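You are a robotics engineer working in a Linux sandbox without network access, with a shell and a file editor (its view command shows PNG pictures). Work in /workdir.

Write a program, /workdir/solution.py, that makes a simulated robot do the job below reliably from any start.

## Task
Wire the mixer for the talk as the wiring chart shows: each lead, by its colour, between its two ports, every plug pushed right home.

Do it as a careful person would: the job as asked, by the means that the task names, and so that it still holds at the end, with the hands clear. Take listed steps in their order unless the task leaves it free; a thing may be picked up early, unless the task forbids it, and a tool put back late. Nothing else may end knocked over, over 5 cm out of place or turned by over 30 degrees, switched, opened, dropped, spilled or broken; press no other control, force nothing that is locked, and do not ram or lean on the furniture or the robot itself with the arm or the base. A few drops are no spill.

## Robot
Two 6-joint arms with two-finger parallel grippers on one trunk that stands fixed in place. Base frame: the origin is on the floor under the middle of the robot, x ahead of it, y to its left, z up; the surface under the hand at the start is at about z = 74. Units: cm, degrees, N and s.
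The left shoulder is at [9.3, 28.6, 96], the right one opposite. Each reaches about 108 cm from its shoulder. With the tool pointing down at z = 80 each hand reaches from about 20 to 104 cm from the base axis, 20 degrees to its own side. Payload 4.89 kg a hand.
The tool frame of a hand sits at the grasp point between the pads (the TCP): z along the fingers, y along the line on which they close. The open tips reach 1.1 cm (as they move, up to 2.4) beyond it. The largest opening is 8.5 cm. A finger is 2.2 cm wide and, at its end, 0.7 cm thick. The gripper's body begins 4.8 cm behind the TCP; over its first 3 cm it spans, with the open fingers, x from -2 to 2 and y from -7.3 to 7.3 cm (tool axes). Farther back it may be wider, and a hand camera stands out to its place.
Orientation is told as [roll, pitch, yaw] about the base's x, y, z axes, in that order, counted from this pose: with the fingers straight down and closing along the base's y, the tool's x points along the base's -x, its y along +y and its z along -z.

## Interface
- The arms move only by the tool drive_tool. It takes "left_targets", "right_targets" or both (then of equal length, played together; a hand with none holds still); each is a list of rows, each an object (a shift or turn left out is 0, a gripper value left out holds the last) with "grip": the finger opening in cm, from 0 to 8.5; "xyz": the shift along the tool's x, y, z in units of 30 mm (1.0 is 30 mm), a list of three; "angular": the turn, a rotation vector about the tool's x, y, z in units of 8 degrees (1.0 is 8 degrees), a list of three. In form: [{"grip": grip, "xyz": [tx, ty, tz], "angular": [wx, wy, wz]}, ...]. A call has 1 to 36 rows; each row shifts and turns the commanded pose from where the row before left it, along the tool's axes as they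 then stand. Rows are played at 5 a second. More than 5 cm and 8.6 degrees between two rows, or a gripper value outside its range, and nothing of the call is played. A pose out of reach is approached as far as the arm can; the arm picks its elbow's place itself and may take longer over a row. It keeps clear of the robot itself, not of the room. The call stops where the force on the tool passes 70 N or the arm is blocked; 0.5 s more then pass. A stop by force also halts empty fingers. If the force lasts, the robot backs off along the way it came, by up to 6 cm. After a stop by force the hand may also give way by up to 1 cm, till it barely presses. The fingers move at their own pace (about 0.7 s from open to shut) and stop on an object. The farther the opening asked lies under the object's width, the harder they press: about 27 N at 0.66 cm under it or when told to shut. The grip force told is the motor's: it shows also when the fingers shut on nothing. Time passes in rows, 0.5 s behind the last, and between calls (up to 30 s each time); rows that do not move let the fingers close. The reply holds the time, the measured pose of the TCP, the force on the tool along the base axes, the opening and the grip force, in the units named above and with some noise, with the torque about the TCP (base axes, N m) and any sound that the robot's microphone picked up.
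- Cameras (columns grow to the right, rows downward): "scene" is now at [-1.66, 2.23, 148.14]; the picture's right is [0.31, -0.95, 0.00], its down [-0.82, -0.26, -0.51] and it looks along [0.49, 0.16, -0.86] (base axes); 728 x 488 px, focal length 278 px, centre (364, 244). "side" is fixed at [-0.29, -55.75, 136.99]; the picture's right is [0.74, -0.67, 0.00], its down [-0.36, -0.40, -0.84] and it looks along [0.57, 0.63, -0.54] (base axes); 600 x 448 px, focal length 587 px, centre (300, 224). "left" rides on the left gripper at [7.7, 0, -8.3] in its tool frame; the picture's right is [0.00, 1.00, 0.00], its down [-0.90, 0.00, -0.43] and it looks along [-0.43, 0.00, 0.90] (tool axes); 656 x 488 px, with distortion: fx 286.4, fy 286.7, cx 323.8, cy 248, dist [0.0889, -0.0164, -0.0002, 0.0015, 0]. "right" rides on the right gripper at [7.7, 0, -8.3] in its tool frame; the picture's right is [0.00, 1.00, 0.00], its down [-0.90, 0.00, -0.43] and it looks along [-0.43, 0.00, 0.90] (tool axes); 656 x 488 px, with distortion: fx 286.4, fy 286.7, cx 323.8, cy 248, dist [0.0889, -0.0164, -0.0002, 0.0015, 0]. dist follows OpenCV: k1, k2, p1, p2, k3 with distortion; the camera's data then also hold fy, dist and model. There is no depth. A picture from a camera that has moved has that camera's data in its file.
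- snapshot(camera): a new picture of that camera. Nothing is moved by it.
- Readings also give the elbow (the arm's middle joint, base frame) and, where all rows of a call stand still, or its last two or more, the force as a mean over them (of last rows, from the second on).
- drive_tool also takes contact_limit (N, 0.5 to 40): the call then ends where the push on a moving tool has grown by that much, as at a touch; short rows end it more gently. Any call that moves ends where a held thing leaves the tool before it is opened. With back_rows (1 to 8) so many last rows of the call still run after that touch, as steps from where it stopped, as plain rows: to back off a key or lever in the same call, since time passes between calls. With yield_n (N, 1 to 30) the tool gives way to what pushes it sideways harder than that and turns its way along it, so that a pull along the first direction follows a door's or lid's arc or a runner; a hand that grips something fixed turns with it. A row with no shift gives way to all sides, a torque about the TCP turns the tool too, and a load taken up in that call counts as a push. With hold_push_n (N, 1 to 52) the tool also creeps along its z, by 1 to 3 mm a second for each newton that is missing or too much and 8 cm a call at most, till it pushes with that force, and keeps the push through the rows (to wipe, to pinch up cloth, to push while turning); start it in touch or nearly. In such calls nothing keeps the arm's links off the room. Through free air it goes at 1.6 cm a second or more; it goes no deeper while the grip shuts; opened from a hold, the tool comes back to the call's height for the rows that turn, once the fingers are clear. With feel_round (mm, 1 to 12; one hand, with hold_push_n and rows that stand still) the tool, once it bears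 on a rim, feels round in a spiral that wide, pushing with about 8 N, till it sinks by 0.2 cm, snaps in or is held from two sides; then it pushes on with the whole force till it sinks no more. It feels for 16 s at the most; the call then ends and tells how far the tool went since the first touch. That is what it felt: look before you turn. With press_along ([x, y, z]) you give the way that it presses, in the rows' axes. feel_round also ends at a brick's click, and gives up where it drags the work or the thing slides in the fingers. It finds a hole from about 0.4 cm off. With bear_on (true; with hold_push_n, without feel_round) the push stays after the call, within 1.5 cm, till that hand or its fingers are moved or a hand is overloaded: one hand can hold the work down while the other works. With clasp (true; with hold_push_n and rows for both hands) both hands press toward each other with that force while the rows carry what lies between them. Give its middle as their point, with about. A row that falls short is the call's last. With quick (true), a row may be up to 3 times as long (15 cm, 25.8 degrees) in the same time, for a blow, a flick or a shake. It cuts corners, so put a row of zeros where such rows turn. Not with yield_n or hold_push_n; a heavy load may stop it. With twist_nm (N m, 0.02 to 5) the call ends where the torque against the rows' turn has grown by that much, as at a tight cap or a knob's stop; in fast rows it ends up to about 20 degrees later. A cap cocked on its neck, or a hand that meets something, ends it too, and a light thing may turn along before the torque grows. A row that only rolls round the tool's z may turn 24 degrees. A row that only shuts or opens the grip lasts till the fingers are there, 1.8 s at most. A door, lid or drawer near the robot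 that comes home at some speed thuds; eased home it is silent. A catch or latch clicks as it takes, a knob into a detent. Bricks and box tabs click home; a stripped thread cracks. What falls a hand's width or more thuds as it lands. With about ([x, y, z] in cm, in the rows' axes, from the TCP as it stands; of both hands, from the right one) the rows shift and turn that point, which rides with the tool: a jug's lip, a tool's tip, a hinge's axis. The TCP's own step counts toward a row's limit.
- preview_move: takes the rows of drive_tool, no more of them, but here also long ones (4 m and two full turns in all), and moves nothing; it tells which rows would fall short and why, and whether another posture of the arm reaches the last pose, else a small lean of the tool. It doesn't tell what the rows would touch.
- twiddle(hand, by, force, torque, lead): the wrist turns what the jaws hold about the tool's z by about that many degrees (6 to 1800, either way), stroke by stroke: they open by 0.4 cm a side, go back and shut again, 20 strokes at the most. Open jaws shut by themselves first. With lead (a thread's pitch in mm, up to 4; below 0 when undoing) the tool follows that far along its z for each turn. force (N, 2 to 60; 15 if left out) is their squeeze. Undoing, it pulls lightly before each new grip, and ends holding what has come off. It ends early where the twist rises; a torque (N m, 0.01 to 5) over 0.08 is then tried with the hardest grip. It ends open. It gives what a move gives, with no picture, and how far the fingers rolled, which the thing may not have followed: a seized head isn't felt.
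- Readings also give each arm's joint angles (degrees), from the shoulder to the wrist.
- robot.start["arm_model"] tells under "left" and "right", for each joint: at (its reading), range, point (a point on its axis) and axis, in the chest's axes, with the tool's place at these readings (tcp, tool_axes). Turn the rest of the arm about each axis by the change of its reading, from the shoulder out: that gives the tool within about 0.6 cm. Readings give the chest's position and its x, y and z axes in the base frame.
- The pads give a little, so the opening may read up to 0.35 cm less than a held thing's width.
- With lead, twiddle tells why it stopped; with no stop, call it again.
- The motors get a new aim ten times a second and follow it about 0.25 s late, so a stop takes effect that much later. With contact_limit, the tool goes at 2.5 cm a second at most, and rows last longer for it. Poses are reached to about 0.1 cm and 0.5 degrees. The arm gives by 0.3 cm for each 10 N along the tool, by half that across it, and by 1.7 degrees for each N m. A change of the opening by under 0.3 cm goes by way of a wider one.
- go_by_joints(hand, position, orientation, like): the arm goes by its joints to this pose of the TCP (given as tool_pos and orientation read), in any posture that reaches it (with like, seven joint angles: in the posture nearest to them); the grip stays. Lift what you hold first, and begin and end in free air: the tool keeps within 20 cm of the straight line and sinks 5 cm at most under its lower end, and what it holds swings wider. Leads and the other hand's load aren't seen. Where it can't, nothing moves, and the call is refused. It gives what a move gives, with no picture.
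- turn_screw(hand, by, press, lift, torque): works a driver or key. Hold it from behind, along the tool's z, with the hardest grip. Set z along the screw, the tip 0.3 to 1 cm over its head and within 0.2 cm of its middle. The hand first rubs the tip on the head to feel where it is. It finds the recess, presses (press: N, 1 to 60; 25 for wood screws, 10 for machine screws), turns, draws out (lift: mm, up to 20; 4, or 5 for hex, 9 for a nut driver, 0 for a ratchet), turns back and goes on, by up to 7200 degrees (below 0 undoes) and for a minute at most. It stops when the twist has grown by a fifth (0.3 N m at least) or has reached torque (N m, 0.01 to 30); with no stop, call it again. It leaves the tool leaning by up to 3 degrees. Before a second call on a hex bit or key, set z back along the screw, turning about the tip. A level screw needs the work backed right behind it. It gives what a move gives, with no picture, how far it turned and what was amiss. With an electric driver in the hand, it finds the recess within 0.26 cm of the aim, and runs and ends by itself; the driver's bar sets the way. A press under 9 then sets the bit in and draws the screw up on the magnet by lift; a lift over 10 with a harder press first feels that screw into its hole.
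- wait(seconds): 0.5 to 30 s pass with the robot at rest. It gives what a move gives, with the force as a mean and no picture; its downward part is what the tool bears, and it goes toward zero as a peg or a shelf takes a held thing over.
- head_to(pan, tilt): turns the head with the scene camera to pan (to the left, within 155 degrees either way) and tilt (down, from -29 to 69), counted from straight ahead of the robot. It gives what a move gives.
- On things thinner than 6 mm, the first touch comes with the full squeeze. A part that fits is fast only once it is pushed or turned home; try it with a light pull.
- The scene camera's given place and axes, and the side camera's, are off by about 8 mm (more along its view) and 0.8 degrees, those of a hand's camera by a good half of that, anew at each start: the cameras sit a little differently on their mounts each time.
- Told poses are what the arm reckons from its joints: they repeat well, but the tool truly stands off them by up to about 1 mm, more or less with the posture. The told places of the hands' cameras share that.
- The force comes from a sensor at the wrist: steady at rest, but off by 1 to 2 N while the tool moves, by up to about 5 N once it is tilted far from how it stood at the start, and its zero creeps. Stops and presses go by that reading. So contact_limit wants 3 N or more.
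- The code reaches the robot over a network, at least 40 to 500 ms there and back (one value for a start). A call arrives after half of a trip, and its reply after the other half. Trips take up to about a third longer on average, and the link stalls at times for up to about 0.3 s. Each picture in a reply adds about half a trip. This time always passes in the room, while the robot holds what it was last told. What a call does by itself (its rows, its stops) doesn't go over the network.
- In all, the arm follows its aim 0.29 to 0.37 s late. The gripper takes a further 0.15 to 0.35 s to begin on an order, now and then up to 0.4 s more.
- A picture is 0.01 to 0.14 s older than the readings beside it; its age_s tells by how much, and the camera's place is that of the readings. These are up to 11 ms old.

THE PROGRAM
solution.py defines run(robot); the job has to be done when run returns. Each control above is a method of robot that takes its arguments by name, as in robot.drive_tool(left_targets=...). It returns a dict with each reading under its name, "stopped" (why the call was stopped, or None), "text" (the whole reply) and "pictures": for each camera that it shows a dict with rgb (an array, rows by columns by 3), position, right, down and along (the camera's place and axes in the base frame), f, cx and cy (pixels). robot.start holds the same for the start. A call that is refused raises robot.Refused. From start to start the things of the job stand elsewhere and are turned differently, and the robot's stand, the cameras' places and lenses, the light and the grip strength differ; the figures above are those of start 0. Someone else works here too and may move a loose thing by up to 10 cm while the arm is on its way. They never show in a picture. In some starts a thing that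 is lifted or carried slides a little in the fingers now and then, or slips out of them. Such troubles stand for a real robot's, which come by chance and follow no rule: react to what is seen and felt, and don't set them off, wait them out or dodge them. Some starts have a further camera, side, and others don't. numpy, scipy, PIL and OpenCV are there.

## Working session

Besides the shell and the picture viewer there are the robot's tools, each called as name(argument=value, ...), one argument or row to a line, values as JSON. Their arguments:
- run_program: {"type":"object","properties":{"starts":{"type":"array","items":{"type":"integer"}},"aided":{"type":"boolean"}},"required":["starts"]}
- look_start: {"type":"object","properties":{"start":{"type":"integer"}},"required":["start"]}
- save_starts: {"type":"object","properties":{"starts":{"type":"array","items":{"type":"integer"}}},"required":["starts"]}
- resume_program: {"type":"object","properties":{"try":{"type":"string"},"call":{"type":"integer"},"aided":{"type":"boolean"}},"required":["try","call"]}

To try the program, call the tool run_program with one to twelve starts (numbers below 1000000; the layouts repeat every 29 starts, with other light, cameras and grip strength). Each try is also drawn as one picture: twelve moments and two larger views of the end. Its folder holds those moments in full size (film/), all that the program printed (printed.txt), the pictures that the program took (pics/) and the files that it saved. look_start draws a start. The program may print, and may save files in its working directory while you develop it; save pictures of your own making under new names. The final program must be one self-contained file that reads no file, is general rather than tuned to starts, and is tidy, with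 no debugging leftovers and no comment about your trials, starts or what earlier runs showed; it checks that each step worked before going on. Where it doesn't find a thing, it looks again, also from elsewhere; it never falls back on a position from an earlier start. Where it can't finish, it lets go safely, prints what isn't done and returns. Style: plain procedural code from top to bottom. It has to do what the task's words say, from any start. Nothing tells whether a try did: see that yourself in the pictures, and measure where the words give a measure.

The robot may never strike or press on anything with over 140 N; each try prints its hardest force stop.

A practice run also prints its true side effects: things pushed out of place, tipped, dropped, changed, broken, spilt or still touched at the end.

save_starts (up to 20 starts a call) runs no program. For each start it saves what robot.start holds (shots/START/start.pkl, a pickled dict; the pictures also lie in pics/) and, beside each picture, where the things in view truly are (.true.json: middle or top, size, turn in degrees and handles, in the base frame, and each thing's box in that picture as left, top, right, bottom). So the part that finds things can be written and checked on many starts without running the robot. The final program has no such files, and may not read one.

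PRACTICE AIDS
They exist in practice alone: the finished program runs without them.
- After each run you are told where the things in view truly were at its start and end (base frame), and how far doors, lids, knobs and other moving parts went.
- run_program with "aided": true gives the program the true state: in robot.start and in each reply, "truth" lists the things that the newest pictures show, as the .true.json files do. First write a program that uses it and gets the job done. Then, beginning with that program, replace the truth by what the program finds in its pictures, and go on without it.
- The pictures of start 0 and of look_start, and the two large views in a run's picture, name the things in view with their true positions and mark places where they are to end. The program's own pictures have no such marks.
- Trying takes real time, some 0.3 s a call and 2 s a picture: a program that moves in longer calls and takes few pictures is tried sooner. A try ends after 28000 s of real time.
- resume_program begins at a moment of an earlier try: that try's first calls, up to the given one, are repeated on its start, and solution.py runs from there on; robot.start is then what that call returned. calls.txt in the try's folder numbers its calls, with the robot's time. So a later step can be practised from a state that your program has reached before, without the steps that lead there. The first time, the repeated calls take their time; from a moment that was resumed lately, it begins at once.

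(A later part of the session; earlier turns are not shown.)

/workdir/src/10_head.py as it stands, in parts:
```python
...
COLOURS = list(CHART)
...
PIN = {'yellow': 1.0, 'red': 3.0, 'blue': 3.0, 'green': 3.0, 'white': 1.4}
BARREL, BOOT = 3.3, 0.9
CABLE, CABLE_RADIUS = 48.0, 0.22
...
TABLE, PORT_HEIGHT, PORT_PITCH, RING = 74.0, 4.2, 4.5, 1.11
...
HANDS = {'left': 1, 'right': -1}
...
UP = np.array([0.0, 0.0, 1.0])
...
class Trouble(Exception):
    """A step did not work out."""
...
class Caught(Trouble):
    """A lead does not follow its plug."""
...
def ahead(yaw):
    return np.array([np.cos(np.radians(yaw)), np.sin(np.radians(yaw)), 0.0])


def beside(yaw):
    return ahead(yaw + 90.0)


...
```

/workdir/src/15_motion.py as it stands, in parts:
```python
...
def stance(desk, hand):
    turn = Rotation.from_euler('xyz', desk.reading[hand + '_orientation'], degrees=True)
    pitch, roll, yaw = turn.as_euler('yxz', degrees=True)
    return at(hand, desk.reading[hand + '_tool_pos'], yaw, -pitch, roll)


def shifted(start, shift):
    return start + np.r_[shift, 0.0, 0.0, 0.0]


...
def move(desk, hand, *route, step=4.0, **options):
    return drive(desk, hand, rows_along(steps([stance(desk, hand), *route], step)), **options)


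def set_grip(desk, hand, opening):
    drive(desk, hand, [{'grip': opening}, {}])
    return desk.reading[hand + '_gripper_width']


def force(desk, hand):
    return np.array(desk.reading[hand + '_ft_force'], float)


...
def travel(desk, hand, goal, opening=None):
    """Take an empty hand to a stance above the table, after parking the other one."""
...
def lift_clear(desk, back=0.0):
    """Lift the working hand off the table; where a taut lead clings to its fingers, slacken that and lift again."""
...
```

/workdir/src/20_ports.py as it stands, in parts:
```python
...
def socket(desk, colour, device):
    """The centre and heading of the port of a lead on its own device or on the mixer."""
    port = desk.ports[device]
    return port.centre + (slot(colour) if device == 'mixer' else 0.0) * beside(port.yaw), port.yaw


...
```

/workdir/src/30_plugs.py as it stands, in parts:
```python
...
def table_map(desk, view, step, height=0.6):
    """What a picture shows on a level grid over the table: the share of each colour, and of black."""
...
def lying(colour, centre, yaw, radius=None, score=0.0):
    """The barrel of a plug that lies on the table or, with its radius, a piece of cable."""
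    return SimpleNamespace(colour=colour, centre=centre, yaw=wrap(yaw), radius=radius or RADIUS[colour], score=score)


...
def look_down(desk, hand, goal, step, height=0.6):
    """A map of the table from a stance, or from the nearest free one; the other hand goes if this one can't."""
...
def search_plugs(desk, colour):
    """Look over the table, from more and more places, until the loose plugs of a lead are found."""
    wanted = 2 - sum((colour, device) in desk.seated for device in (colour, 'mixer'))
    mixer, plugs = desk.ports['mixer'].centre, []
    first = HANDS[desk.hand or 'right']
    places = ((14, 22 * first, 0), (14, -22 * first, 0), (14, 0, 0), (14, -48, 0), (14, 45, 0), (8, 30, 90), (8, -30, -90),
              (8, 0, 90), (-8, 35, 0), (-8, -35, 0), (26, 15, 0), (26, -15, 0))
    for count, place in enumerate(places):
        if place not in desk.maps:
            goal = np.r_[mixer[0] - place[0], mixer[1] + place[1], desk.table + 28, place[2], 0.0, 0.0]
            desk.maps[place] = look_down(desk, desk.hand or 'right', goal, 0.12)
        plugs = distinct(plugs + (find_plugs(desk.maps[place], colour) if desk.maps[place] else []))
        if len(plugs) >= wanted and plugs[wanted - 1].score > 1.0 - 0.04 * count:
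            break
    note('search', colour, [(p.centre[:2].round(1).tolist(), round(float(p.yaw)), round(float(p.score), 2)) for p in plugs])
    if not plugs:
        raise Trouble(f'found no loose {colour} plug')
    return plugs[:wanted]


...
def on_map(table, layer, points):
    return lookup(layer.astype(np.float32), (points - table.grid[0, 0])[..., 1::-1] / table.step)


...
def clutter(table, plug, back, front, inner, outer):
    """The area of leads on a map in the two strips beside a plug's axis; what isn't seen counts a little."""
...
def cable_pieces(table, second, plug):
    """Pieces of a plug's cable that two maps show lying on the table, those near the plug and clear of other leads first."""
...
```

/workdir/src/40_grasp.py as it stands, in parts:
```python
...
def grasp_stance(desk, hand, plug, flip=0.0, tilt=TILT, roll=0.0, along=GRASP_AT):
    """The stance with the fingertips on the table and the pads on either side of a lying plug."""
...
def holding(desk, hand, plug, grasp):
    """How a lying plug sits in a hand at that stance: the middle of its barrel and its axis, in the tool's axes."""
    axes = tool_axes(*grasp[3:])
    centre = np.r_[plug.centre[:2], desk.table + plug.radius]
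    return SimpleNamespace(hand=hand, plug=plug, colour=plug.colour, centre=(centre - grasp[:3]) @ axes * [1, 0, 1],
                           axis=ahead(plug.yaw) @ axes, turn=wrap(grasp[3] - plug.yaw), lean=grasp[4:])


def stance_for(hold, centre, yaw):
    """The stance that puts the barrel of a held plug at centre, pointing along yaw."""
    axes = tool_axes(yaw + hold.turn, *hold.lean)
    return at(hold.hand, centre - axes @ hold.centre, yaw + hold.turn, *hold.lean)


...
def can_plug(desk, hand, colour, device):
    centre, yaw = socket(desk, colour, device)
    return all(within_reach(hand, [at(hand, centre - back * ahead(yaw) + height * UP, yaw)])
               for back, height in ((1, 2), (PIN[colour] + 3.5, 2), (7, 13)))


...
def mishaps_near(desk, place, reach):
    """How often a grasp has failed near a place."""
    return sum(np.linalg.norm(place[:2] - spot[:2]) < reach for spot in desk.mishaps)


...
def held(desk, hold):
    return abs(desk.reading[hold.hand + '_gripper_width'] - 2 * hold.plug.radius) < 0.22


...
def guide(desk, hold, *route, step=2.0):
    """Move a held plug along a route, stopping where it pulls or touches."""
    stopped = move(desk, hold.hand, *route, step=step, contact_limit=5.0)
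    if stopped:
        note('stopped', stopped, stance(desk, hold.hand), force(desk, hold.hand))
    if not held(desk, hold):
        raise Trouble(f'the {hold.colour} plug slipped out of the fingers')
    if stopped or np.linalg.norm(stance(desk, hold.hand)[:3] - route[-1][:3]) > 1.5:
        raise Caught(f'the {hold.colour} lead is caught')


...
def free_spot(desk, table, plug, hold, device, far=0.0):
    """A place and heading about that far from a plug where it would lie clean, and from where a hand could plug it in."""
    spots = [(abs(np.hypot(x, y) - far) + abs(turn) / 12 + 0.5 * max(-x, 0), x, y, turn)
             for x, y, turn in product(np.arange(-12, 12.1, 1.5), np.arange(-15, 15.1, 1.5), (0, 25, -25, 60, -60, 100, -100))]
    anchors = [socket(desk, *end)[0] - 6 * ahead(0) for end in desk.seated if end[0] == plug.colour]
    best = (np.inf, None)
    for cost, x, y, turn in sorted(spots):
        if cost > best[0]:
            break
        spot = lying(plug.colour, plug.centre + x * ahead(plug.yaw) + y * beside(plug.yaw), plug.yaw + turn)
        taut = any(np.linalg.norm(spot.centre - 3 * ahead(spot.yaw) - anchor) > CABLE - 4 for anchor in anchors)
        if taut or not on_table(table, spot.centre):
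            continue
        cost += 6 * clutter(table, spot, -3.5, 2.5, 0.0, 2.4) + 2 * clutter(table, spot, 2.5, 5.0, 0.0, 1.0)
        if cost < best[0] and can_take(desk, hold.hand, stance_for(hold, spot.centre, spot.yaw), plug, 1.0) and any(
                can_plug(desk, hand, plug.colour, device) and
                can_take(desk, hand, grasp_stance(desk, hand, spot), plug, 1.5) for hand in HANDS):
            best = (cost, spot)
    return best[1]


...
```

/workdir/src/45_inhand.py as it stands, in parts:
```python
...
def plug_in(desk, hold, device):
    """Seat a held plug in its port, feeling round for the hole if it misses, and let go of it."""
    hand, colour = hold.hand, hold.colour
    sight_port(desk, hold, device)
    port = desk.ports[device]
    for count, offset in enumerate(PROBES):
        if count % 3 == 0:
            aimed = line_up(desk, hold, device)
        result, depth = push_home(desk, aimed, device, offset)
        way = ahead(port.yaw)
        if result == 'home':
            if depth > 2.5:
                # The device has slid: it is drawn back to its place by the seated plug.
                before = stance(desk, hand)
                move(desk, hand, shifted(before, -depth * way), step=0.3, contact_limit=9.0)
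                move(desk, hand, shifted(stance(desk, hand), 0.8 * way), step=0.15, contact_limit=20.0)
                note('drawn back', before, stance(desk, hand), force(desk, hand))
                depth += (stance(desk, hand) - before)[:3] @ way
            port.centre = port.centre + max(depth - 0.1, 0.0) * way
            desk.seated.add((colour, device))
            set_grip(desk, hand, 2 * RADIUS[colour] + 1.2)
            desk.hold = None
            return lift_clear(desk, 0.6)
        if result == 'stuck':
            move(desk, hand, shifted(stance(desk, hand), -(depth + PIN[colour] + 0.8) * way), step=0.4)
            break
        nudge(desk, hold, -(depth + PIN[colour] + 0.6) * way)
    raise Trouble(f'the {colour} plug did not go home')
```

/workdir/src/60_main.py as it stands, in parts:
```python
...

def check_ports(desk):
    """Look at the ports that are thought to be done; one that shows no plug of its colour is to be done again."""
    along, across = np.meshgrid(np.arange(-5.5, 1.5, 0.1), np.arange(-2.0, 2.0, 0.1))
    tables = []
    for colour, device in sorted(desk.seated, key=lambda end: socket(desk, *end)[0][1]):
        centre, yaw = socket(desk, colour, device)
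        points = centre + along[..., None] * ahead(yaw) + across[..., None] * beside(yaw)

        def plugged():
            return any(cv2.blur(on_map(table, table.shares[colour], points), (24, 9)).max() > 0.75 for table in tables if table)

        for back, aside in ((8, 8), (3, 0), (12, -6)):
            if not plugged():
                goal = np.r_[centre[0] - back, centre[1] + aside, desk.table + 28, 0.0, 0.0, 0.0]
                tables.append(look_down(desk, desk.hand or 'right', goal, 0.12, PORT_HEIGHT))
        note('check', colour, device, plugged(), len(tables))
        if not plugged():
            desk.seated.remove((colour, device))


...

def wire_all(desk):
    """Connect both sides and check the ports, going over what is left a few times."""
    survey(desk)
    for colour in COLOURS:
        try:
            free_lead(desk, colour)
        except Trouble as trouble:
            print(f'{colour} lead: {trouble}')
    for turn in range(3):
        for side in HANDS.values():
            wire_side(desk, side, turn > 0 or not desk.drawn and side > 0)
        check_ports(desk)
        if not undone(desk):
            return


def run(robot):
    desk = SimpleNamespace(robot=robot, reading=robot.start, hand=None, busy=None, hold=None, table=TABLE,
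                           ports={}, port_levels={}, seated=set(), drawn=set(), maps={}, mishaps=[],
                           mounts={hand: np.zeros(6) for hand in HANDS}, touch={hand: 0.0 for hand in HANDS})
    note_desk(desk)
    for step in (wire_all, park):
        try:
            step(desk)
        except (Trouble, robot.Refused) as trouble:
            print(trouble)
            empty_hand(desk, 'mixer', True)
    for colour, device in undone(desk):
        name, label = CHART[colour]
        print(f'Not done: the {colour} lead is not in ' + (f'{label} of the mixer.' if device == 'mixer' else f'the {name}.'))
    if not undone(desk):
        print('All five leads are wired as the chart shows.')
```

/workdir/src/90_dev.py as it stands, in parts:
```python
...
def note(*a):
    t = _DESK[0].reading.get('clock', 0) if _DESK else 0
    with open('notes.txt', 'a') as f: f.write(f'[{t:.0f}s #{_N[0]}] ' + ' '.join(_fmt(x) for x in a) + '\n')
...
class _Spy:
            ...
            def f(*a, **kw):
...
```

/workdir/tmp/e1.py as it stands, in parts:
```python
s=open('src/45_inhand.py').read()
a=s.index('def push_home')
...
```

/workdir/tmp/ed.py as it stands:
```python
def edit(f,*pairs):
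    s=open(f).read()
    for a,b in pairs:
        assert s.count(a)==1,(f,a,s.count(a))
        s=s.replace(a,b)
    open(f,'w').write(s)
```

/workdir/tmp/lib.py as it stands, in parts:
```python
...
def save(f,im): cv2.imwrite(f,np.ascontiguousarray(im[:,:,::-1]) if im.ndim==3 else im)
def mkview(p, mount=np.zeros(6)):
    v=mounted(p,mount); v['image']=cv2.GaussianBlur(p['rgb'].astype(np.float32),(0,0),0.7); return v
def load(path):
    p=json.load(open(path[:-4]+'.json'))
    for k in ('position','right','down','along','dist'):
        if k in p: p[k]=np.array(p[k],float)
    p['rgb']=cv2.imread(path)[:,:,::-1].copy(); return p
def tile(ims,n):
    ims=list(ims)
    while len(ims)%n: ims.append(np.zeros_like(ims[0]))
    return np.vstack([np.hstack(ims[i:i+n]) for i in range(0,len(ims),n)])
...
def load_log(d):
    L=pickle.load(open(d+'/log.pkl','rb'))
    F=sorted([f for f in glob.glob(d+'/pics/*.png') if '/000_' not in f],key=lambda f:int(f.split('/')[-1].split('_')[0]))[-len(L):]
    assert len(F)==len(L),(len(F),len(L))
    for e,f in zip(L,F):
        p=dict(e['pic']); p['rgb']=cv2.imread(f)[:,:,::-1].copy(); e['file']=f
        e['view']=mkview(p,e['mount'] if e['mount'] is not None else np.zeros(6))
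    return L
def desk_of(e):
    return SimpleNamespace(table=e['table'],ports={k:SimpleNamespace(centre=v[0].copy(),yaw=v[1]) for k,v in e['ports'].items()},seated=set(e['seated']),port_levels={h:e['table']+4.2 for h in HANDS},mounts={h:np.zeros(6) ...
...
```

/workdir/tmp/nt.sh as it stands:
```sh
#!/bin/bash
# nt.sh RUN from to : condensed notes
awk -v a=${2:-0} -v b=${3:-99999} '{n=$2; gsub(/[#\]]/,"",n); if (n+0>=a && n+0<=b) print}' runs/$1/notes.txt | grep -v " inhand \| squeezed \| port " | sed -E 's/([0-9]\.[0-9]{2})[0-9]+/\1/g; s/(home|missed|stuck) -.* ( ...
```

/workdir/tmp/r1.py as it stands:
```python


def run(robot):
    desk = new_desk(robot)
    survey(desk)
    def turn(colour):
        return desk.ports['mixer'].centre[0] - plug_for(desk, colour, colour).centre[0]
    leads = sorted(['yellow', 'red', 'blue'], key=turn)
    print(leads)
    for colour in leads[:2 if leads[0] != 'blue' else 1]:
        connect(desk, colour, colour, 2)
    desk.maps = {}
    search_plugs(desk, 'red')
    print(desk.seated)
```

```bash
cd /workdir; cat tmp/lib.py; cat tmp/resume.py; cat build.sh
```

```text
import glob, pickle, json, sys, time
for f in sorted(glob.glob('/workdir/src/[1-8]*.py')): exec(compile(open(f).read(), f, 'exec'))
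def save(f,im): cv2.imwrite(f,np.ascontiguousarray(im[:,:,::-1]) if im.ndim==3 else im)
def mkview(p, mount=np.zeros(6)):
    v=mounted(p,mount); v['image']=cv2.GaussianBlur(p['rgb'].astype(np.float32),(0,0),0.7); return v
def load(path):
    p=json.load(open(path[:-4]+'.json'))
    for k in ('position','right','down','along','dist'):
        if k in p: p[k]=np.array(p[k],float)
    p['rgb']=cv2.imread(path)[:,:,::-1].copy(); return p
def tile(ims,n):
    ims=list(ims)
    while len(ims)%n: ims.append(np.zeros_like(ims[0]))
    return np.vstack([np.hstack(ims[i:i+n]) for i in range(0,len(ims),n)])
def note(*a): print(' '.join(str(np.round(x,2).tolist()) if isinstance(x,(np.ndarray,float,np.floating)) else str(x) for x in a))
def load_log(d):
    L=pickle.load(open(d+'/log.pkl','rb'))
    F=sorted([f for f in glob.glob(d+'/pics/*.png') if '/000_' not in f],key=lambda f:int(f.split('/')[-1].split('_')[0]))[-len(L):]
    assert len(F)==len(L),(len(F),len(L))
    for e,f in zip(L,F):
        p=dict(e['pic']); p['rgb']=cv2.imread(f)[:,:,::-1].copy(); e['file']=f
        e['view']=mkview(p,e['mount'] if e['mount'] is not None else np.zeros(6))
    return L
def desk_of(e):
    return SimpleNamespace(table=e['table'],ports={k:SimpleNamespace(centre=v[0].copy(),yaw=v[1]) for k,v in e['ports'].items()},seated=set(e['seated']),port_levels={h:e['table']+4.2 for h in HANDS},mounts={h:np.zeros(6) for h in HANDS},hand=None,reading=e['reading'])
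def true_plugs(truth):
    out=[]
    for t in truth:
        if t['name'].endswith(' plug'):
            col=t['name'].split()[0]; c=np.array(t['centre'],float)
            lead=[l for l in truth if l['name']==col+' lead']
            if not lead or 'corners' not in lead[0]: continue
            E=np.array(lead[0]['corners'],float); e=E[np.linalg.norm(E-c,axis=1).argmin()]
            d=c-e; n=np.linalg.norm(d)
            if n>4.5: continue
            d/=n; out.append(SimpleNamespace(colour=col,centre=c-d*(PIN[col]-BOOT)/2,yaw=np.degrees(np.arctan2(d[1],d[0])),dz=d[2]))
    return out
# resume.py RUN callno : writes tmp/r1.py that rebuilds the desk from the last picture logged at or before that call
import sys,pickle,numpy as np
L=pickle.load(open(f'runs/{sys.argv[1]}/log.pkl','rb')); n=int(sys.argv[2])
e=[e for e in L if e["n"]<=n][-1]
if n<50: e=dict(e,ports=[x for x in L if x["n"]>n][0]["ports"],table=[x for x in L if x["n"]>n][0]["table"])
mounts={h:[x['mount'] for x in L if x['cam']==h and x['mount'] is not None][-1].tolist() for h in ('left','right')}
import re
notes=open(f'runs/{sys.argv[1]}/notes.txt').read()
lev={h:float(z) for h,z in re.findall(r'calibrate (\w+) .* z ([\d.]+) n',notes)}
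drawn=set(c for c,d in e['seated'] if c in('green','white'))
body=sys.argv[3] if len(sys.argv)>3 else 'job(desk)'
open('tmp/r1.py','w').write(f'''

def run(robot):
    desk = new_desk(robot)
    _N[0] = {n}
    desk.hand, desk.table, desk.seated, desk.drawn, desk.port_levels = {e['cam']!r}, {float(e['table'])}, {e['seated']!r}, {drawn!r}, {lev!r}
    desk.ports = {{k: SimpleNamespace(centre=np.array(c), yaw=y) for k, (c, y) in { {k:(v[0].tolist(),float(v[1])) for k,v in e['ports'].items()} !r}.items()}}
    desk.mounts = {{k: np.array(v) for k, v in {mounts!r}.items()}}
    {body}
    print('seated', len(desk.seated))
''')
print(e['n'],e['cam'],e['seated'])
#!/bin/bash
# build.sh [extra file]: dev build
cd /workdir; cat src/[1-8]*.py src/90_dev.py $1 > solution.py; python3 -m py_compile solution.py && wc -l solution.py
```

```bash
cd /workdir; grep -n "pop" runs/013_start91/replies.txt | cut -c1-60; tmp/nt.sh 013_start91 | grep -n "TROUBLE\|home\|stuck\|stopped" | cut -c1-160 | tail -20; ls -d runs/03[2-4]_* | tr '\n' ' '; nproc
```

```text
623:#714 drive_tool {'right_targets': 13} clock: 1329.3 | le
652:#757 drive_tool {'left_targets': 12} clock: 1429.8 | lef
18:[266s #156] blue blue (-0.2, 0.1) home .. 0.11:10(-0,6) 0.22 SNAP 12
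22:[340s #195] yellow yellow (0.0, 0.0) home .. -0.39:12(0,5) -0.14 SNAP 9
26:[423s #243] red red (0.0, 0.0) home .. -0.22:10(0,7) -0.16 SNAP 12
33:[528s #300] yellow mixer (0.0, 0.0) home .. -0.19:12(-1,6) 0.12 SNAP 11
37:[602s #345] red mixer (0.0, 0.0) home .. -0.04:12(0,6) 0.07 SNAP 15
42:[635s #364] TROUBLE blue mixer the fingers did not shut on the blue lead alone
49:[738s #423] blue mixer (0.0, 0.0) home .. -0.11:10(-0,6)[-16] 0.06 SNAP 11
55:[819s #469] green green (0.0, 0.0) home .. -0.03:10(2,6)[13] 0.08 SNAP 15
60:[927s #515] white white (0.0, 0.0) home .. -0.10:9(-1,6) 0.05 SNAP 10
73:[1093s #605] white mixer (0.0, 0.0) home .. -0.16:12(-1,8) 0.15 SNAP 10
80:[1173s #645] stopped  [39.26, -3.25, 85.7, 51.67, 14.9, -0.1] [-0.1, -0.7, 0.2]
81:[1173s #645] TROUBLE green mixer the green lead is caught
88:[1280s #691] stopped  [42.38, -18.84, 91.39, 2.27, 14.7, -0.48] [0.2, 0.4, -0.5]
89:[1280s #691] TROUBLE green mixer the green lead is caught
90:[1284s #693] stopped  [40.21, -19.42, 85.96, 2.07, 14.5, -0.1] [-0.4, 1.6, 0.9]
92:[1339s #717] TROUBLE green mixer the green plug is not where it was seen
97:[1383s #734] TROUBLE green mixer the fingers came down on something at the green plug
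101:[1421s #753] TROUBLE green mixer the fingers came down on something at the green plug
106:[1489s #775] TROUBLE green mixer the fingers came down on something at the green plug
runs/032_start253 runs/033_start253 runs/034_start232 runs/034_start233 runs/034_start234 runs/034_start235 runs/034_start236 runs/034_start237 runs/034_start238 runs/034_start239 runs/034_start240 runs/034_start241 runs/034_start242 runs/034_start282 2
```

```bash
cd /workdir; cat > tmp/seatoff.py <<'E'
exec(open('tmp/lib.py').read())
import re
def standing_out(table, desk, colour, device):
    centre, yaw = socket(desk, colour, device)
    along, across = np.meshgrid(np.arange(-7.5, 1.5, 0.1), np.arange(-2.0, 2.0, 0.1))
    points = centre + along[..., None] * ahead(yaw) + across[..., None] * beside(yaw)
    m = on_map(table, table.shares[colour], points)
    if cv2.blur(m, (24, 9)).max() <= 0.75: return None
    w = cv2.blur(m,(1,9)); row = cv2.blur(m,(24,9)).max(1).argmax()
    p = w[row]; c = cv2.blur(m,(24,9))[row].argmax()
    i=c
    while i>0 and p[i]>0.55: i-=1
    j=c
    while j<len(p)-1 and p[j]>0.55: j+=1
    return round(along[0,i],1), round(along[0,j],1), round(across[row,0],1)
for d in sys.argv[1:]:
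    L=pickle.load(open(d+'/log.pkl','rb'))
    F=sorted([f for f in glob.glob(d+'/pics/*.png') if '/000_' not in f],key=lambda f:int(f.split('/')[-1].split('_')[0]))[-len(L):]
    ns=re.findall(r'#(\d+)\] check (\w+) (\w+) True',open(d+'/notes.txt').read())[-10:]
    out=[]
    cache={}
    for n,c,dev in ns:
        i=[k for k,e in enumerate(L) if e['n']<=int(n)][-1]; e=L[i]
        desk=desk_of(e)
        if i not in cache:
            p=dict(e['pic']); p['rgb']=cv2.imread(F[i])[:,:,::-1].copy(); cache[i]=table_map(desk,mkview(p,e['mount']),0.12,PORT_HEIGHT)
        r=standing_out(cache[i],desk,c,dev)
        out.append(f"{c[0]}{dev[0]}:"+(f"{r[0]},{r[1]}" if r else '-'))
    print(d[5:],' '.join(out))
E
python3 tmp/seatoff.py runs/034_* runs/039_*
```

```text
034_start232 ww:-3.1,1.4 gg:-3.2,0.8 wm:-3.1,0.6 gm:-3.3,0.6 bm:-3.3,0.7 rm:-3.5,0.1 ym:-3.3,0.4 bb:-3.2,0.9 rr:-3.3,0.9 yy:-3.3,0.9
034_start233 ww:-3.1,1.4 gg:-3.2,0.8 wm:-3.2,0.6 gm:-3.3,0.7 bm:-3.3,0.7 rm:-3.3,0.6 ym:-3.2,0.7 bb:-3.3,0.8 rr:-3.5,0.8 yy:-3.5,0.7
034_start234 ww:-3.2,1.4 gg:-3.2,0.7 wm:-3.2,0.5 gm:-3.4,0.3 bm:-3.4,0.6 rm:-3.5,0.1 ym:-3.5,0.2 bb:-3.2,0.9 rr:-3.3,0.7 yy:-3.5,0.6
034_start235 ww:-3.0,1.4 gg:-3.1,0.9 wm:-3.1,0.6 gm:-3.3,0.7 bm:-3.2,0.7 rm:-3.3,0.4 ym:-3.2,0.6 bb:-3.1,1.1 rr:-3.2,0.9 yy:-3.2,0.9
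034_start236 ww:-3.2,1.3 gg:-3.2,0.8 wm:-3.0,0.7 gm:-3.2,0.9 bm:-3.2,0.8 rm:-3.3,0.4 ym:-3.3,0.5 bb:-3.3,0.9 rr:-3.3,1.1 yy:-3.3,0.9
034_start237 ww:-3.4,1.1 gg:-3.2,0.7 wm:-3.3,0.5 gm:-3.4,0.5 bm:-3.4,0.6 rm:-3.4,0.4 ym:-3.3,0.4 bb:-3.2,0.9 rr:-3.3,0.8 yy:-3.4,0.9
034_start238 ww:-3.1,1.4 gg:-3.2,0.9 wm:-3.2,0.5 gm:-3.3,0.8 bm:-3.2,0.8 rm:-3.3,0.8 ym:-3.2,0.7 bb:-3.3,1.0 rr:-3.3,0.9 yy:-3.4,0.8
034_start239 ww:-3.1,1.4 gg:-3.1,0.9 wm:-3.2,0.6 gm:-3.2,0.6 bm:-3.3,0.6 rm:-3.3,0.5 ym:-3.3,0.2 bb:-3.2,0.9 rr:-3.3,0.8 yy:-3.3,0.7
034_start240 ww:-3.1,1.4 gg:-3.2,0.8 wm:-3.1,0.6 gm:-3.3,0.8 bm:-3.3,0.8 rm:-3.3,0.4 ym:-3.3,0.5 bb:-3.3,1.0 rr:-3.3,0.9 yy:-3.2,0.9
034_start241 ww:-3.0,1.4 gg:-3.2,0.8 wm:-3.2,0.6 gm:-3.3,0.7 bm:-3.3,0.6 rm:-3.3,0.3 ym:-3.3,0.5 bb:-3.3,0.8 rr:-3.3,0.7 yy:-3.5,0.7
034_start242 ww:-3.1,1.4 gg:-3.1,0.9 wm:-3.2,0.6 gm:-3.3,0.6 bm:-3.3,0.7 rm:-3.4,0.3 ym:-3.4,0.5 bb:-3.2,1.0 rr:-3.2,0.8 yy:-3.2,1.0
034_start282 ww:-3.0,1.4 gg:-3.2,0.8 wm:-3.1,0.6 gm:-3.2,0.9 bm:-3.3,0.8 rm:-3.3,0.4 ym:-3.2,0.6 bb:-3.2,0.9 rr:-3.3,0.9 yy:-3.2,0.9
039_start11618 ww:-3.1,1.4 gg:-3.2,0.8 wm:-3.2,0.6 gm:-3.2,0.8 bm:-3.2,0.7 rm:-3.2,0.6 ym:-3.2,0.7 bb:-3.2,0.9 rr:-3.4,0.8 yy:-3.5,0.6
039_start14520 ww:-3.1,1.4 gg:-2.9,1.1 wm:-3.1,0.6 gm:-3.2,0.7 bm:-3.2,0.6 rm:-3.4,0.3 ym:-3.2,0.5 bb:-3.3,0.9 rr:-3.4,0.7 yy:-3.3,0.7
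039_start17411 ww:-3.0,1.4 gg:-2.9,1.1 wm:-3.1,0.6 gm:-3.2,0.8 bm:-3.3,0.7 rm:-3.3,0.4 ym:-3.3,0.5 bb:-3.0,0.7 rr:-3.2,1.0 yy:-3.2,1.4
039_start20320 ww:-3.0,1.4 gg:-3.0,1.1 wm:-3.2,0.6 gm:-3.2,0.5 bm:-3.3,0.6 rm:-3.3,0.3 ym:-3.3,0.5 bb:-3.3,0.9 rr:-3.3,0.7 yy:-3.3,0.7
039_start2902 yy:-3.4,0.8 ww:-3.1,1.4 gg:-3.1,0.9 wm:-3.2,0.5 bm:-3.5,0.4 rm:-3.5,0.3 ym:-3.5,0.3 bb:-3.1,0.8 rr:-3.3,0.7 yy:-3.4,0.8
039_start5805 ww:-3.0,1.4 gg:-3.1,0.9 wm:-3.1,0.7 gm:-3.2,0.7 bm:-3.2,0.8 rm:-3.3,0.4 ym:-3.3,0.6 bb:-3.2,1.1 rr:-3.3,0.9 yy:-3.2,1.2
039_start8712 ww:-3.0,1.4 gg:-3.1,0.9 wm:-3.1,1.0 gm:-3.3,0.7 bm:-3.3,1.2 rm:-3.4,0.7 ym:-3.3,0.5 bb:-3.0,1.2 rr:-3.0,1.2 yy:-3.1,1.0
039_start928002 yy:-3.5,0.7 ww:-3.0,1.4 gg:-3.5,0.5 wm:-3.1,0.7 gm:-3.3,0.8 bm:-3.2,0.5 rm:-3.4,0.3 bb:-3.3,1.1 rr:-3.4,1.4 yy:-
```

```bash
cd /workdir; cp -r src tmp/src_v039; cat > tmp/t1.py <<'E'
exec(open('tmp/lib.py').read())
L=load_log('runs/039_start2902')
E=[e for e in L if 852<e['n']<=895]
print([e['n'] for e in E])
ims=[]
for e in E:
    desk=desk_of(e)
    t=table_map(desk,e['view'],0.12)
    out=[]
    for c in COLOURS:
        far=lying(c,np.array([0,0,74.]),0)
        ps=cable_pieces(t,t,far)
        out.append((c[0],len(ps),min(ps,key=lambda p:p.centre[0]).centre[:2].round(1).tolist() if ps else None))
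    print(e['n'],out, 'edge', t.grid[t.seen][:,0].min().round(1))
    ims.append(cv2.resize(e['view']['rgb'],None,fx=.48,fy=.48))
save('tmp/a.png',tile(ims,4))
E
python3 tmp/t1.py
```

```text
[858, 861, 864, 867, 872, 875, 878, 881, 884, 889, 892, 895]
858 [('y', 11, [44.1, 10.5]), ('r', 10, [42.8, 14.6]), ('b', 4, [38.9, 12.7]), ('g', 13, [31.4, 11.0]), ('w', 19, [44.1, -25.2])] edge 30.2
861 [('y', 26, [43.9, 8.8]), ('r', 22, [39.4, 20.6]), ('b', 10, [38.8, 11.9]), ('g', 12, [31.0, 8.3]), ('w', 8, [47.5, -6.3])] edge 29.8
864 [('y', 26, [44.1, 10.2]), ('r', 28, [39.4, 20.4]), ('b', 3, [43.2, 19.4]), ('g', 7, [30.5, 9.5]), ('w', 22, [43.0, -22.6])] edge 30.1
867 [('y', 0, None), ('r', 0, None), ('b', 0, None), ('g', 0, None), ('w', 18, [43.0, -21.7])] edge 30.0
872 [('y', 15, [45.7, 17.0]), ('r', 17, [39.3, 21.6]), ('b', 11, [41.5, 18.4]), ('g', 0, None), ('w', 0, None)] edge 31.2
875 [('y', 16, [45.5, 18.0]), ('r', 16, [39.6, 20.5]), ('b', 10, [41.5, 18.0]), ('g', 0, None), ('w', 1, [73.2, 26.2])] edge 28.6
878 [('y', 0, None), ('r', 0, None), ('b', 0, None), ('g', 5, [52.4, -11.3]), ('w', 9, [44.6, -12.5])] edge 28.6
881 [('y', 14, [43.9, 10.0]), ('r', 14, [39.7, 18.5]), ('b', 5, [44.8, 1.8]), ('g', 15, [28.9, 9.6]), ('w', 7, [45.0, -11.6])] edge 28.6
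884 [('y', 1, [55.1, 8.9]), ('r', 0, None), ('b', 1, [53.7, 19.3]), ('g', 0, None), ('w', 12, [72.4, 41.3])] edge 52.9
889 [('y', 0, None), ('r', 0, None), ('b', 0, None), ('g', 4, [52.4, -11.7]), ('w', 11, [52.2, -31.5])] edge 52.0
892 [('y', 7, [44.0, 9.3]), ('r', 3, [44.3, 12.2]), ('b', 0, None), ('g', 3, [39.4, 8.7]), ('w', 7, [44.8, -11.7])] edge 35.2
895 [('y', 11, [44.1, 10.0]), ('r', 6, [40.5, 16.6]), ('b', 2, [42.9, 19.1]), ('g', 8, [28.2, 9.3]), ('w', 10, [43.5, -22.3])] edge 28.0
```

View /workdir/tmp/a.png

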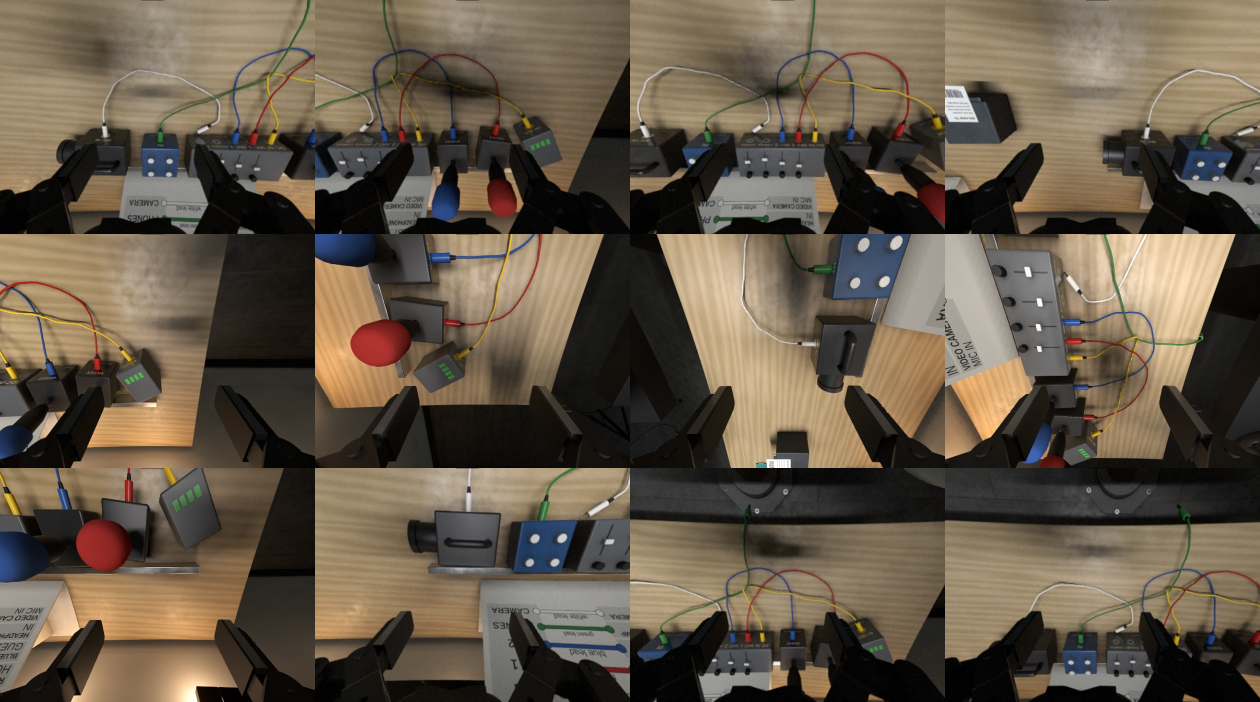

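```bash
cd /workdir; cat > tmp/e40.py <<'E'
exec(open('tmp/ed.py').read())
edit('src/30_plugs.py',
('''    """Look over the table, from more and more places, until the loose plugs of a lead are found."""
''','''    """Look over the table, from more and more places, until the loose plugs of a lead are found.

    Where none lies on the table, one is taken to hang over its edge, where the cable comes nearest to the robot.
    """
'''),
('''    if not plugs:
        raise Trouble(f'found no loose {colour} plug')
    return plugs[:wanted]
''','''    if plugs:
        return plugs[:wanted]
    front = lying(colour, mixer - CABLE * ahead(0), 180.0)
    pieces = [piece.centre for table in desk.maps.values() if table for piece in cable_pieces(table, table, front)
              if abs(piece.centre[1] - mixer[1]) < CABLE]
    if not pieces:
        raise Trouble(f'found no loose {colour} plug')
    return [lying(colour, min(pieces, key=lambda centre: centre[0]) - BARREL * ahead(0), 180.0)]
'''))
edit('src/40_grasp.py',
('''    """How often a grasp has failed near a place."""''','''    """How often a grasp has failed near a place, or a lead has caught on the way there."""'''),
('''        raise Caught(f'the {hold.colour} lead is caught')
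''','''        desk.mishaps.append(route[-1])
        raise Caught(f'the {hold.colour} lead is caught')
'''),
('''        cost += 6 * clutter(table, spot, -3.5, 2.5, 0.0, 2.4) + 2 * clutter(table, spot, 2.5, 5.0, 0.0, 1.0)
''','''        cost += 6 * clutter(table, spot, -3.5, 2.5, 0.0, 2.4) + 2 * clutter(table, spot, 2.5, 5.0, 0.0, 1.0)
        cost += 8 * mishaps_near(desk, spot.centre, 5.0)
'''))
edit('src/45_inhand.py',
('''    raise Trouble(f'the {colour} plug did not go home')
''','''    raise Trouble(f'the {colour} plug did not go home')


def press_back(desk, colour, device, gap):
    """Take hold of a plug that stands out of its port by a gap, and push it home again."""
    centre, yaw = socket(desk, colour, device)
    plug = lying(colour, centre - (BARREL / 2 + gap) * ahead(yaw), yaw)
    hand = max(HANDS, key=lambda hand: (can_plug(desk, hand, colour, device), HANDS[hand] * centre[1]))
    hold = holding(desk, hand, plug, grasp_stance(desk, hand, plug))
    grasp, opening = stance_for(hold, plug.centre, yaw), 2 * plug.radius + 1.2
    travel(desk, hand, shifted(grasp, 9 * UP), opening)
    desk.maps = {}
    if not move(desk, hand, grasp, step=0.5, contact_limit=5.0):
        set_grip(desk, hand, 0.0)
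        if held(desk, hold):
            move(desk, hand, shifted(grasp, (gap + 0.6) * ahead(yaw)), step=0.15, contact_limit=18.0)
            note('pressed', colour, device, gap, (stance(desk, hand) - grasp), force(desk, hand), 'snap' in desk.reading['text'])
        set_grip(desk, hand, opening)
    lift_clear(desk, 0.6)
'''))
s=open('src/60_main.py').read()
a=s.index('def check_ports'); b=s.index('def wire_all')
s=s[:a]+'''def gap_at(desk, tables, colour, device):
    """How far the plug in a port stands out of it, going by the end of its barrel on these maps; None if none shows it."""
    centre, yaw = socket(desk, colour, device)
    along, across = np.meshgrid(np.arange(-7.0, 1.5, 0.1), np.arange(-2.0, 2.0, 0.1))
    points = centre + along[..., None] * ahead(yaw) + across[..., None] * beside(yaw)
    gaps = []
    for table in filter(None, tables):
        share = cv2.blur(on_map(table, table.shares[colour], points), (1, 9))
        barrel = cv2.blur(share, (24, 1))
        row, column = np.unravel_index(barrel.argmax(), barrel.shape)
        if barrel.max() > 0.75:
            gaps.append(-along[0, :column + 1][share[row, :column + 1] < 0.55].max(initial=-7.0) - BARREL)
    return min(gaps, default=None)


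def check_ports(desk):
    """Look at the ports that are thought to be done, and note those whose plug is missing or stands out."""
    tables, desk.gaps = [], {}
    for end in sorted(desk.seated, key=lambda end: socket(desk, *end)[0][1]):
        x, y, _ = socket(desk, *end)[0]
        gap = gap_at(desk, tables, *end)
        for back, aside in ((8, 8), (3, 0), (12, -6)):
            if gap is None or gap > 0.6:
                goal = np.r_[x - back, y + aside, desk.table + 28, 0.0, 0.0, 0.0]
                tables.append(look_down(desk, desk.hand or 'right', goal, 0.12, PORT_HEIGHT))
                gap = gap_at(desk, tables, *end)
        note('check', *end, gap, len(tables))
        if gap is None or gap > PIN[end[0]] + 0.5:
            desk.seated.remove(end)
        elif gap > 0.6:
            desk.gaps[end] = gap


def undone(desk):
    return [(colour, device) for colour in COLOURS for device in (colour, 'mixer')
            if (colour, device) not in desk.seated or (colour, device) in desk.gaps]


'''+s[b:]
open('src/60_main.py','w').write(s)
edit('src/60_main.py',
('''    for turn in range(3):
        for side''','''    for turn in range(5):
        for end, gap in desk.gaps.items():
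            press_back(desk, *end, gap)
        for side'''),
("seated=set(), drawn=set(), maps={}, mishaps=[],","seated=set(), gaps={}, drawn=set(), maps={}, mishaps=[],"))
edit('src/90_dev.py',("seated=set(), drawn","seated=set(), gaps={}, drawn"))
E
python3 tmp/e40.py; cat > tmp/t2.py <<'E'
exec(open('tmp/lib.py').read())
import re
for d in sys.argv[1:]:
    L=pickle.load(open(d+'/log.pkl','rb'))
    F=sorted([f for f in glob.glob(d+'/pics/*.png') if '/000_' not in f],key=lambda f:int(f.split('/')[-1].split('_')[0]))[-len(L):]
    ns=re.findall(r'#(\d+)\] check (\w+) (\w+) (\w+)',open(d+'/notes.txt').read())[-10:]
    out=[]; cache={}
    for n,c,dev,ok in ns:
        i=[k for k,e in enumerate(L) if e['n']<=int(n)][-1]; e=L[i]
        desk=desk_of(e)
        if i not in cache:
            p=dict(e['pic']); p['rgb']=cv2.imread(F[i])[:,:,::-1].copy(); cache[i]=table_map(desk,mkview(p,e['mount']),0.12,PORT_HEIGHT)
        r=gap_at(desk,list(cache.values()),c,dev)
        out.append(f"{c[0]}{dev[0]}:"+(f"{r:.1f}" if r is not None else '-'))
    print(d[5:],' '.join(out))
E
python3 tmp/t2.py runs/034_start23[2-5] runs/039_*
```

```text
034_start232 ww:-0.2 gg:-0.1 wm:-0.2 gm:0.0 bm:0.0 rm:0.2 ym:0.0 bb:-0.1 rr:0.0 yy:0.0
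034_start233 ww:-0.2 gg:-0.1 wm:-0.1 gm:0.0 bm:0.0 rm:0.0 ym:-0.1 bb:0.0 rr:0.2 yy:0.2
034_start234 ww:-0.1 gg:-0.1 wm:-0.1 gm:0.1 bm:0.1 rm:0.2 ym:0.2 bb:-0.1 rr:0.0 yy:0.2
034_start235 ww:-0.3 gg:-0.2 wm:-0.2 gm:0.0 bm:-0.1 rm:0.0 ym:-0.1 bb:-0.2 rr:-0.1 yy:-0.1
039_start11618 ww:-0.2 gg:-0.1 wm:-0.1 gm:-0.1 bm:-0.1 rm:-0.1 ym:-0.1 bb:-0.1 rr:0.1 yy:0.2
039_start14520 ww:-0.2 gg:-0.4 wm:-0.2 gm:-0.1 bm:-0.1 rm:0.1 ym:-0.1 bb:0.0 rr:0.1 yy:0.0
039_start17411 ww:-0.3 gg:-0.4 wm:-0.2 gm:-0.1 bm:0.0 rm:0.0 ym:0.0 bb:-0.3 rr:-0.1 yy:-0.1
039_start20320 ww:-0.3 gg:-0.3 wm:-0.1 gm:-0.1 bm:0.0 rm:0.0 ym:0.0 bb:0.0 rr:0.0 yy:0.0
039_start2902 yy:0.1 ww:-0.2 gg:-0.2 wm:-0.1 bm:0.2 rm:0.1 ym:0.2 bb:-0.2 rr:0.0 yy:0.1
039_start5805 ww:-0.3 gg:-0.2 wm:-0.2 gm:-0.1 bm:-0.1 rm:0.0 ym:0.0 bb:-0.1 rr:0.0 yy:-0.1
039_start8712 ww:-0.3 gg:-0.2 wm:-0.2 gm:0.0 bm:0.0 rm:0.1 ym:0.0 bb:-0.3 rr:-0.3 yy:-0.2
039_start928002 ww:-0.3 gg:0.2 wm:-0.2 gm:0.0 bm:-0.1 rm:0.1 ym:- bb:0.0 rr:0.1 yy:-
```

```bash
cd /workdir; cat > tmp/e41.py <<'E'
exec(open('tmp/ed.py').read())
edit('src/60_main.py',
("        if gap is None or gap > PIN[end[0]] + 0.5:\n","        if gap is None:\n"),
('''        for end, gap in desk.gaps.items():
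            press_back(desk, *end, gap)
        for side''','''        for side'''),
('''        check_ports(desk)
        if not undone''','''        for end, gap in desk.gaps.items():
            press_back(desk, *end, gap)
        check_ports(desk)
        if not undone'''))
edit('src/45_inhand.py',
('''in desk.reading['text'])
        set_grip''','''in desk.reading['text'])
        else:
            desk.seated.remove((colour, device))
        set_grip'''))
E
python3 tmp/e41.py; grep "check\|white mixer (0" runs/039_start2902/notes.txt | cut -c1-60 | head -5; sed -n '1026,1036p' runs/039_start2902/calls.txt
python3 tmp/resume.py 039_start2902 1033 "
    for turn in range(1, 3):
        for side in HANDS.values():
            wire_side(desk, side, True)
        check_ports(desk)
        if not undone(desk): break
    park(desk)" ; cat tmp/r1.py | cut -c1-200
```

```text
[1573s #842] white mixer (0.0, 0.0) stuck -1.88:-0(0,0)[0.03
[1887s #1025] white mixer (0.0, 0.0) home -1.83:-0(0,0)[-0.0
[2149s #1193] check white white True 1
[2149s #1193] check green green True 1
[2149s #1193] check white mixer True 1
1026 1888.6 s drive_tool
1027 1889.8 s drive_tool
1028 1891.0 s drive_tool
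1029 1892.9 s drive_tool
1030 1898.2 s drive_tool
1031 1898.5 s preview_move
1032 1901.2 s drive_tool
1033 1901.5 s snapshot
1034 1902.3 s preview_move
1035 1905.3 s drive_tool
1036 1905.7 s snapshot
1033 right {('blue', 'mixer'), ('red', 'mixer'), ('yellow', 'yellow'), ('yellow', 'mixer'), ('green', 'green'), ('white', 'white'), ('red', 'red'), ('blue', 'blue'), ('white', 'mixer')}


def run(robot):
    desk = new_desk(robot)
    _N[0] = 1033
    desk.hand, desk.table, desk.seated, desk.drawn, desk.port_levels = 'right', 73.95894512841129, {('blue', 'mixer'), ('red', 'mixer'), ('yellow', 'yellow'), ('yellow', 'mixer'), ('green', 'green'), 
    desk.ports = {k: SimpleNamespace(centre=np.array(c), yaw=y) for k, (c, y) in {'mixer': ([61.22308299907836, 3.0976818823119503, 78.27755569504957], 0.31147730687360475), 'yellow': ([56.27769257106
    desk.mounts = {k: np.array(v) for k, v in {'left': [-0.15522737794230962, -0.3220637313381287, 1.164487878813778, -0.004248738249078175, -0.006325394537089078, 0.004763424094847519], 'right': [0.8
    
    for turn in range(1, 3):
        for side in HANDS.values():
            wire_side(desk, side, True)
        check_ports(desk)
        if not undone(desk): break
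    park(desk)
    print('seated', len(desk.seated))
```

```bash
cd /workdir; python3 tmp/resume.py 039_start2902 1033 "
    def rounds():
        for turn in range(1, 4):
            for side in HANDS.values():
                wire_side(desk, side, True)
            for end, gap in desk.gaps.items():
                press_back(desk, *end, gap)
            check_ports(desk)
            if not undone(desk): break
    rounds()
    print('undone', undone(desk))
    for colour, device, hand, out in (('red', 'mixer', 'left', 1.4), ('green', 'green', 'right', 1.0)):
        centre, yaw = socket(desk, colour, device)
        plug = lying(colour, centre - (BARREL / 2) * ahead(yaw), yaw)
        hold = holding(desk, hand, plug, grasp_stance(desk, hand, plug))
        grasp = stance_for(hold, plug.centre, yaw)
        travel(desk, hand, shifted(grasp, 9 * UP), 2.6)
        move(desk, hand, grasp, step=0.5, contact_limit=5.0)
        set_grip(desk, hand, 0.0)
        for k in range(int(out / 0.2)):
            nudge(desk, hold, -0.2 * ahead(yaw))
            note('pull', colour, force(desk, hand), 'pop' in desk.reading['text'])
        set_grip(desk, hand, 2.6)
        lift_clear(desk, 0.6)
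    rounds()
    print('undone', undone(desk))
    park(desk)" > /dev/null; ./build.sh tmp/r1.py
```

```text
1640 solution.py
```

resume_program(
  try="039_start2902",
  call=1033,
)

```text
start 2902: the program ran to its end; ended at 2378 s after 260 calls; force stops 0; side effects: none; picture: runs/040_start2902/film.png
truly, at the start (base frame, cm): yellow lead middle [47.0, 1.4, 74.4]; yellow plug middle [41.8, 27.2, 74.6], turned -73.0 degrees; yellow plug middle [52.3, -24.2, 74.6], turned -68.0 degrees; red lead middle [39.9, 9.3, 74.3]; red plug middle [45.5, 36.2, 74.7], turned -179.0 degrees; red plug middle [34.4, -17.5, 74.7], turned 81.0 degrees; blue lead middle [56.5, 3.8, 74.3]; blue plug middle [55.9, 31.2, 74.7], turned -158.0 degrees; blue plug middle [56.8, -23.6, 74.7], turned -4.0 degrees; green lead middle [47.2, -9.1, 74.3]; green plug middle [42.7, 17.8, 74.7], turned 5.0 degrees; green plug middle [52.6, -35.8, 74.7], turned -179.0 degrees; white lead middle [44.7, -7.2, 74.3]; white plug middle [45.1, 19.1, 74.6], turned 174.0 degrees; white plug middle [48.5, -32.1, 74.6], turned 29.0 degrees; host microphone middle [63.7, 32.2, 84.6], turned -97.0 degrees
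truly, at the end (base frame, cm): yellow lead middle [48.2, 19.8, 76.3]; yellow plug middle [54.8, 40.5, 78.3], turned -19.0 degrees; yellow plug middle [59.4, 12.0, 78.3], turned -172.0 degrees; red lead middle [45.9, 21.1, 75.9]; red plug middle [58.1, 32.9, 78.3], turned 22.0 degrees; red plug middle [60.4, 7.5, 78.3], turned -90.0 degrees; blue lead middle [46.2, 10.7, 75.3]; blue plug middle [59.4, 21.3, 78.3], turned 2.0 degrees; blue plug middle [60.4, 3.0, 78.3], turned 153.0 degrees; green lead middle [51.1, -1.9, 76.9]; green plug middle [60.5, -1.5, 78.3], turned 91.0 degrees; green plug middle [60.5, -16.7, 78.3], turned 90.0 degrees; white lead middle [47.5, -20.8, 75.7]; white plug middle [59.7, -6.0, 78.3], turned 90.0 degrees; white plug middle [58.2, -31.9, 78.3], turned 89.0 degrees; label middle [49.8, -75.0, 81.5], turned -90.0 degrees
green lead: the green plug is not to be seen from close by
undone []
undone []
seated 10
```

```bash
cd /workdir; tmp/nt.sh 040_start2902 | cut -c1-170 | grep -v "check .* -\?0.[0-4] "; grep -o "^#[0-9]* \|heard: [a-z]*" runs/040_start2902/replies.txt | grep -B1 heard | tr '\n' ' '
```

```text
[1962s #1073] search green []
[1986s #1084] TROUBLE green mixer the green plug is not to be seen from close by
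[2053s #1126] search green []
[2060s #1132] drag green [30.93, 9.12, 74.18] 179.94 -5.69 [15.89, -0.4, 0.0]
[2081s #1140] pick green right [30.93, 9.12, 76.4, 179.95, 0.0, 0.0] above 0.03 gap 0.09 F [-0.6, -0.3, 0.3] 37.7 hold [-0.02, 0.0, 2.28]
[2106s #1148] search green [([38.5, 10.0], -141, 1.11)]
[2116s #1153] inspect green [38.15, 9.29, 74.56] -145.5 1.22 clean False 0.31
[2116s #1153] shift green [38.15, 9.29, 74.56] -145.5 to [34.37, 12.15, 74.56] -145.5
[2132s #1161] pick green left [37.66, 8.95, 76.4, -145.5, 0.0, 0.0] above 0.01 gap 0.07 F [0.5, 0.0, 0.1] 7.3 hold [0.64, 0.0, 1.81]
[2156s #1172] inspect green [34.77, 11.68, 74.56] -151.5 1.22 clean True 0.0
[2172s #1180] pick green left [35.4, 12.03, 76.6, -151.5, 15.0, 0.0] above -0.02 gap 0.04 F [0.2, 0.7, -0.2] 8.2 hold [-0.25, -0.0, 2.13]
[2223s #1210] green mixer (0.0, 0.0) home .. -0.18:9(-0,4) -0.04 SNAP 13
[2255s #1228] pull red [6.1, -0.2, 0.2] False
[2257s #1229] pull red [9.5, 0.6, 0.0] False
[2258s #1230] pull red [9.9, -1.7, -0.1] False
[2259s #1231] pull red [10.0, 0.3, -0.1] False
[2260s #1232] pull red [9.9, -1.8, 0.4] False
[2262s #1233] pull red [10.3, 0.0, 0.0] False
[2285s #1242] pull green [1.7, -2.1, 0.1] False
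[2286s #1243] pull green [4.5, -1.2, 0.3] False
[2287s #1244] pull green [5.2, -1.0, 0.4] False
[2289s #1245] pull green [6.3, -0.7, 0.0] False
[2290s #1246] pull green [3.0, -0.8, 0.8] False
[2309s #1260] check green green 0.7 4
[2319s #1269] check red mixer 0.9 7
[2332s #1274] pressed green green 0.7 [0.9, 0.03, 0.05, -0.08, -0.2, -0.1] [-14.0, -2.2, 2.1] False
[2358s #1283] pressed red mixer 0.9 [0.96, -0.0, 0.03, -0.0, -0.4, 0.0] [-15.6, 3.4, 5.1] False
#1209  heard: snap 
```

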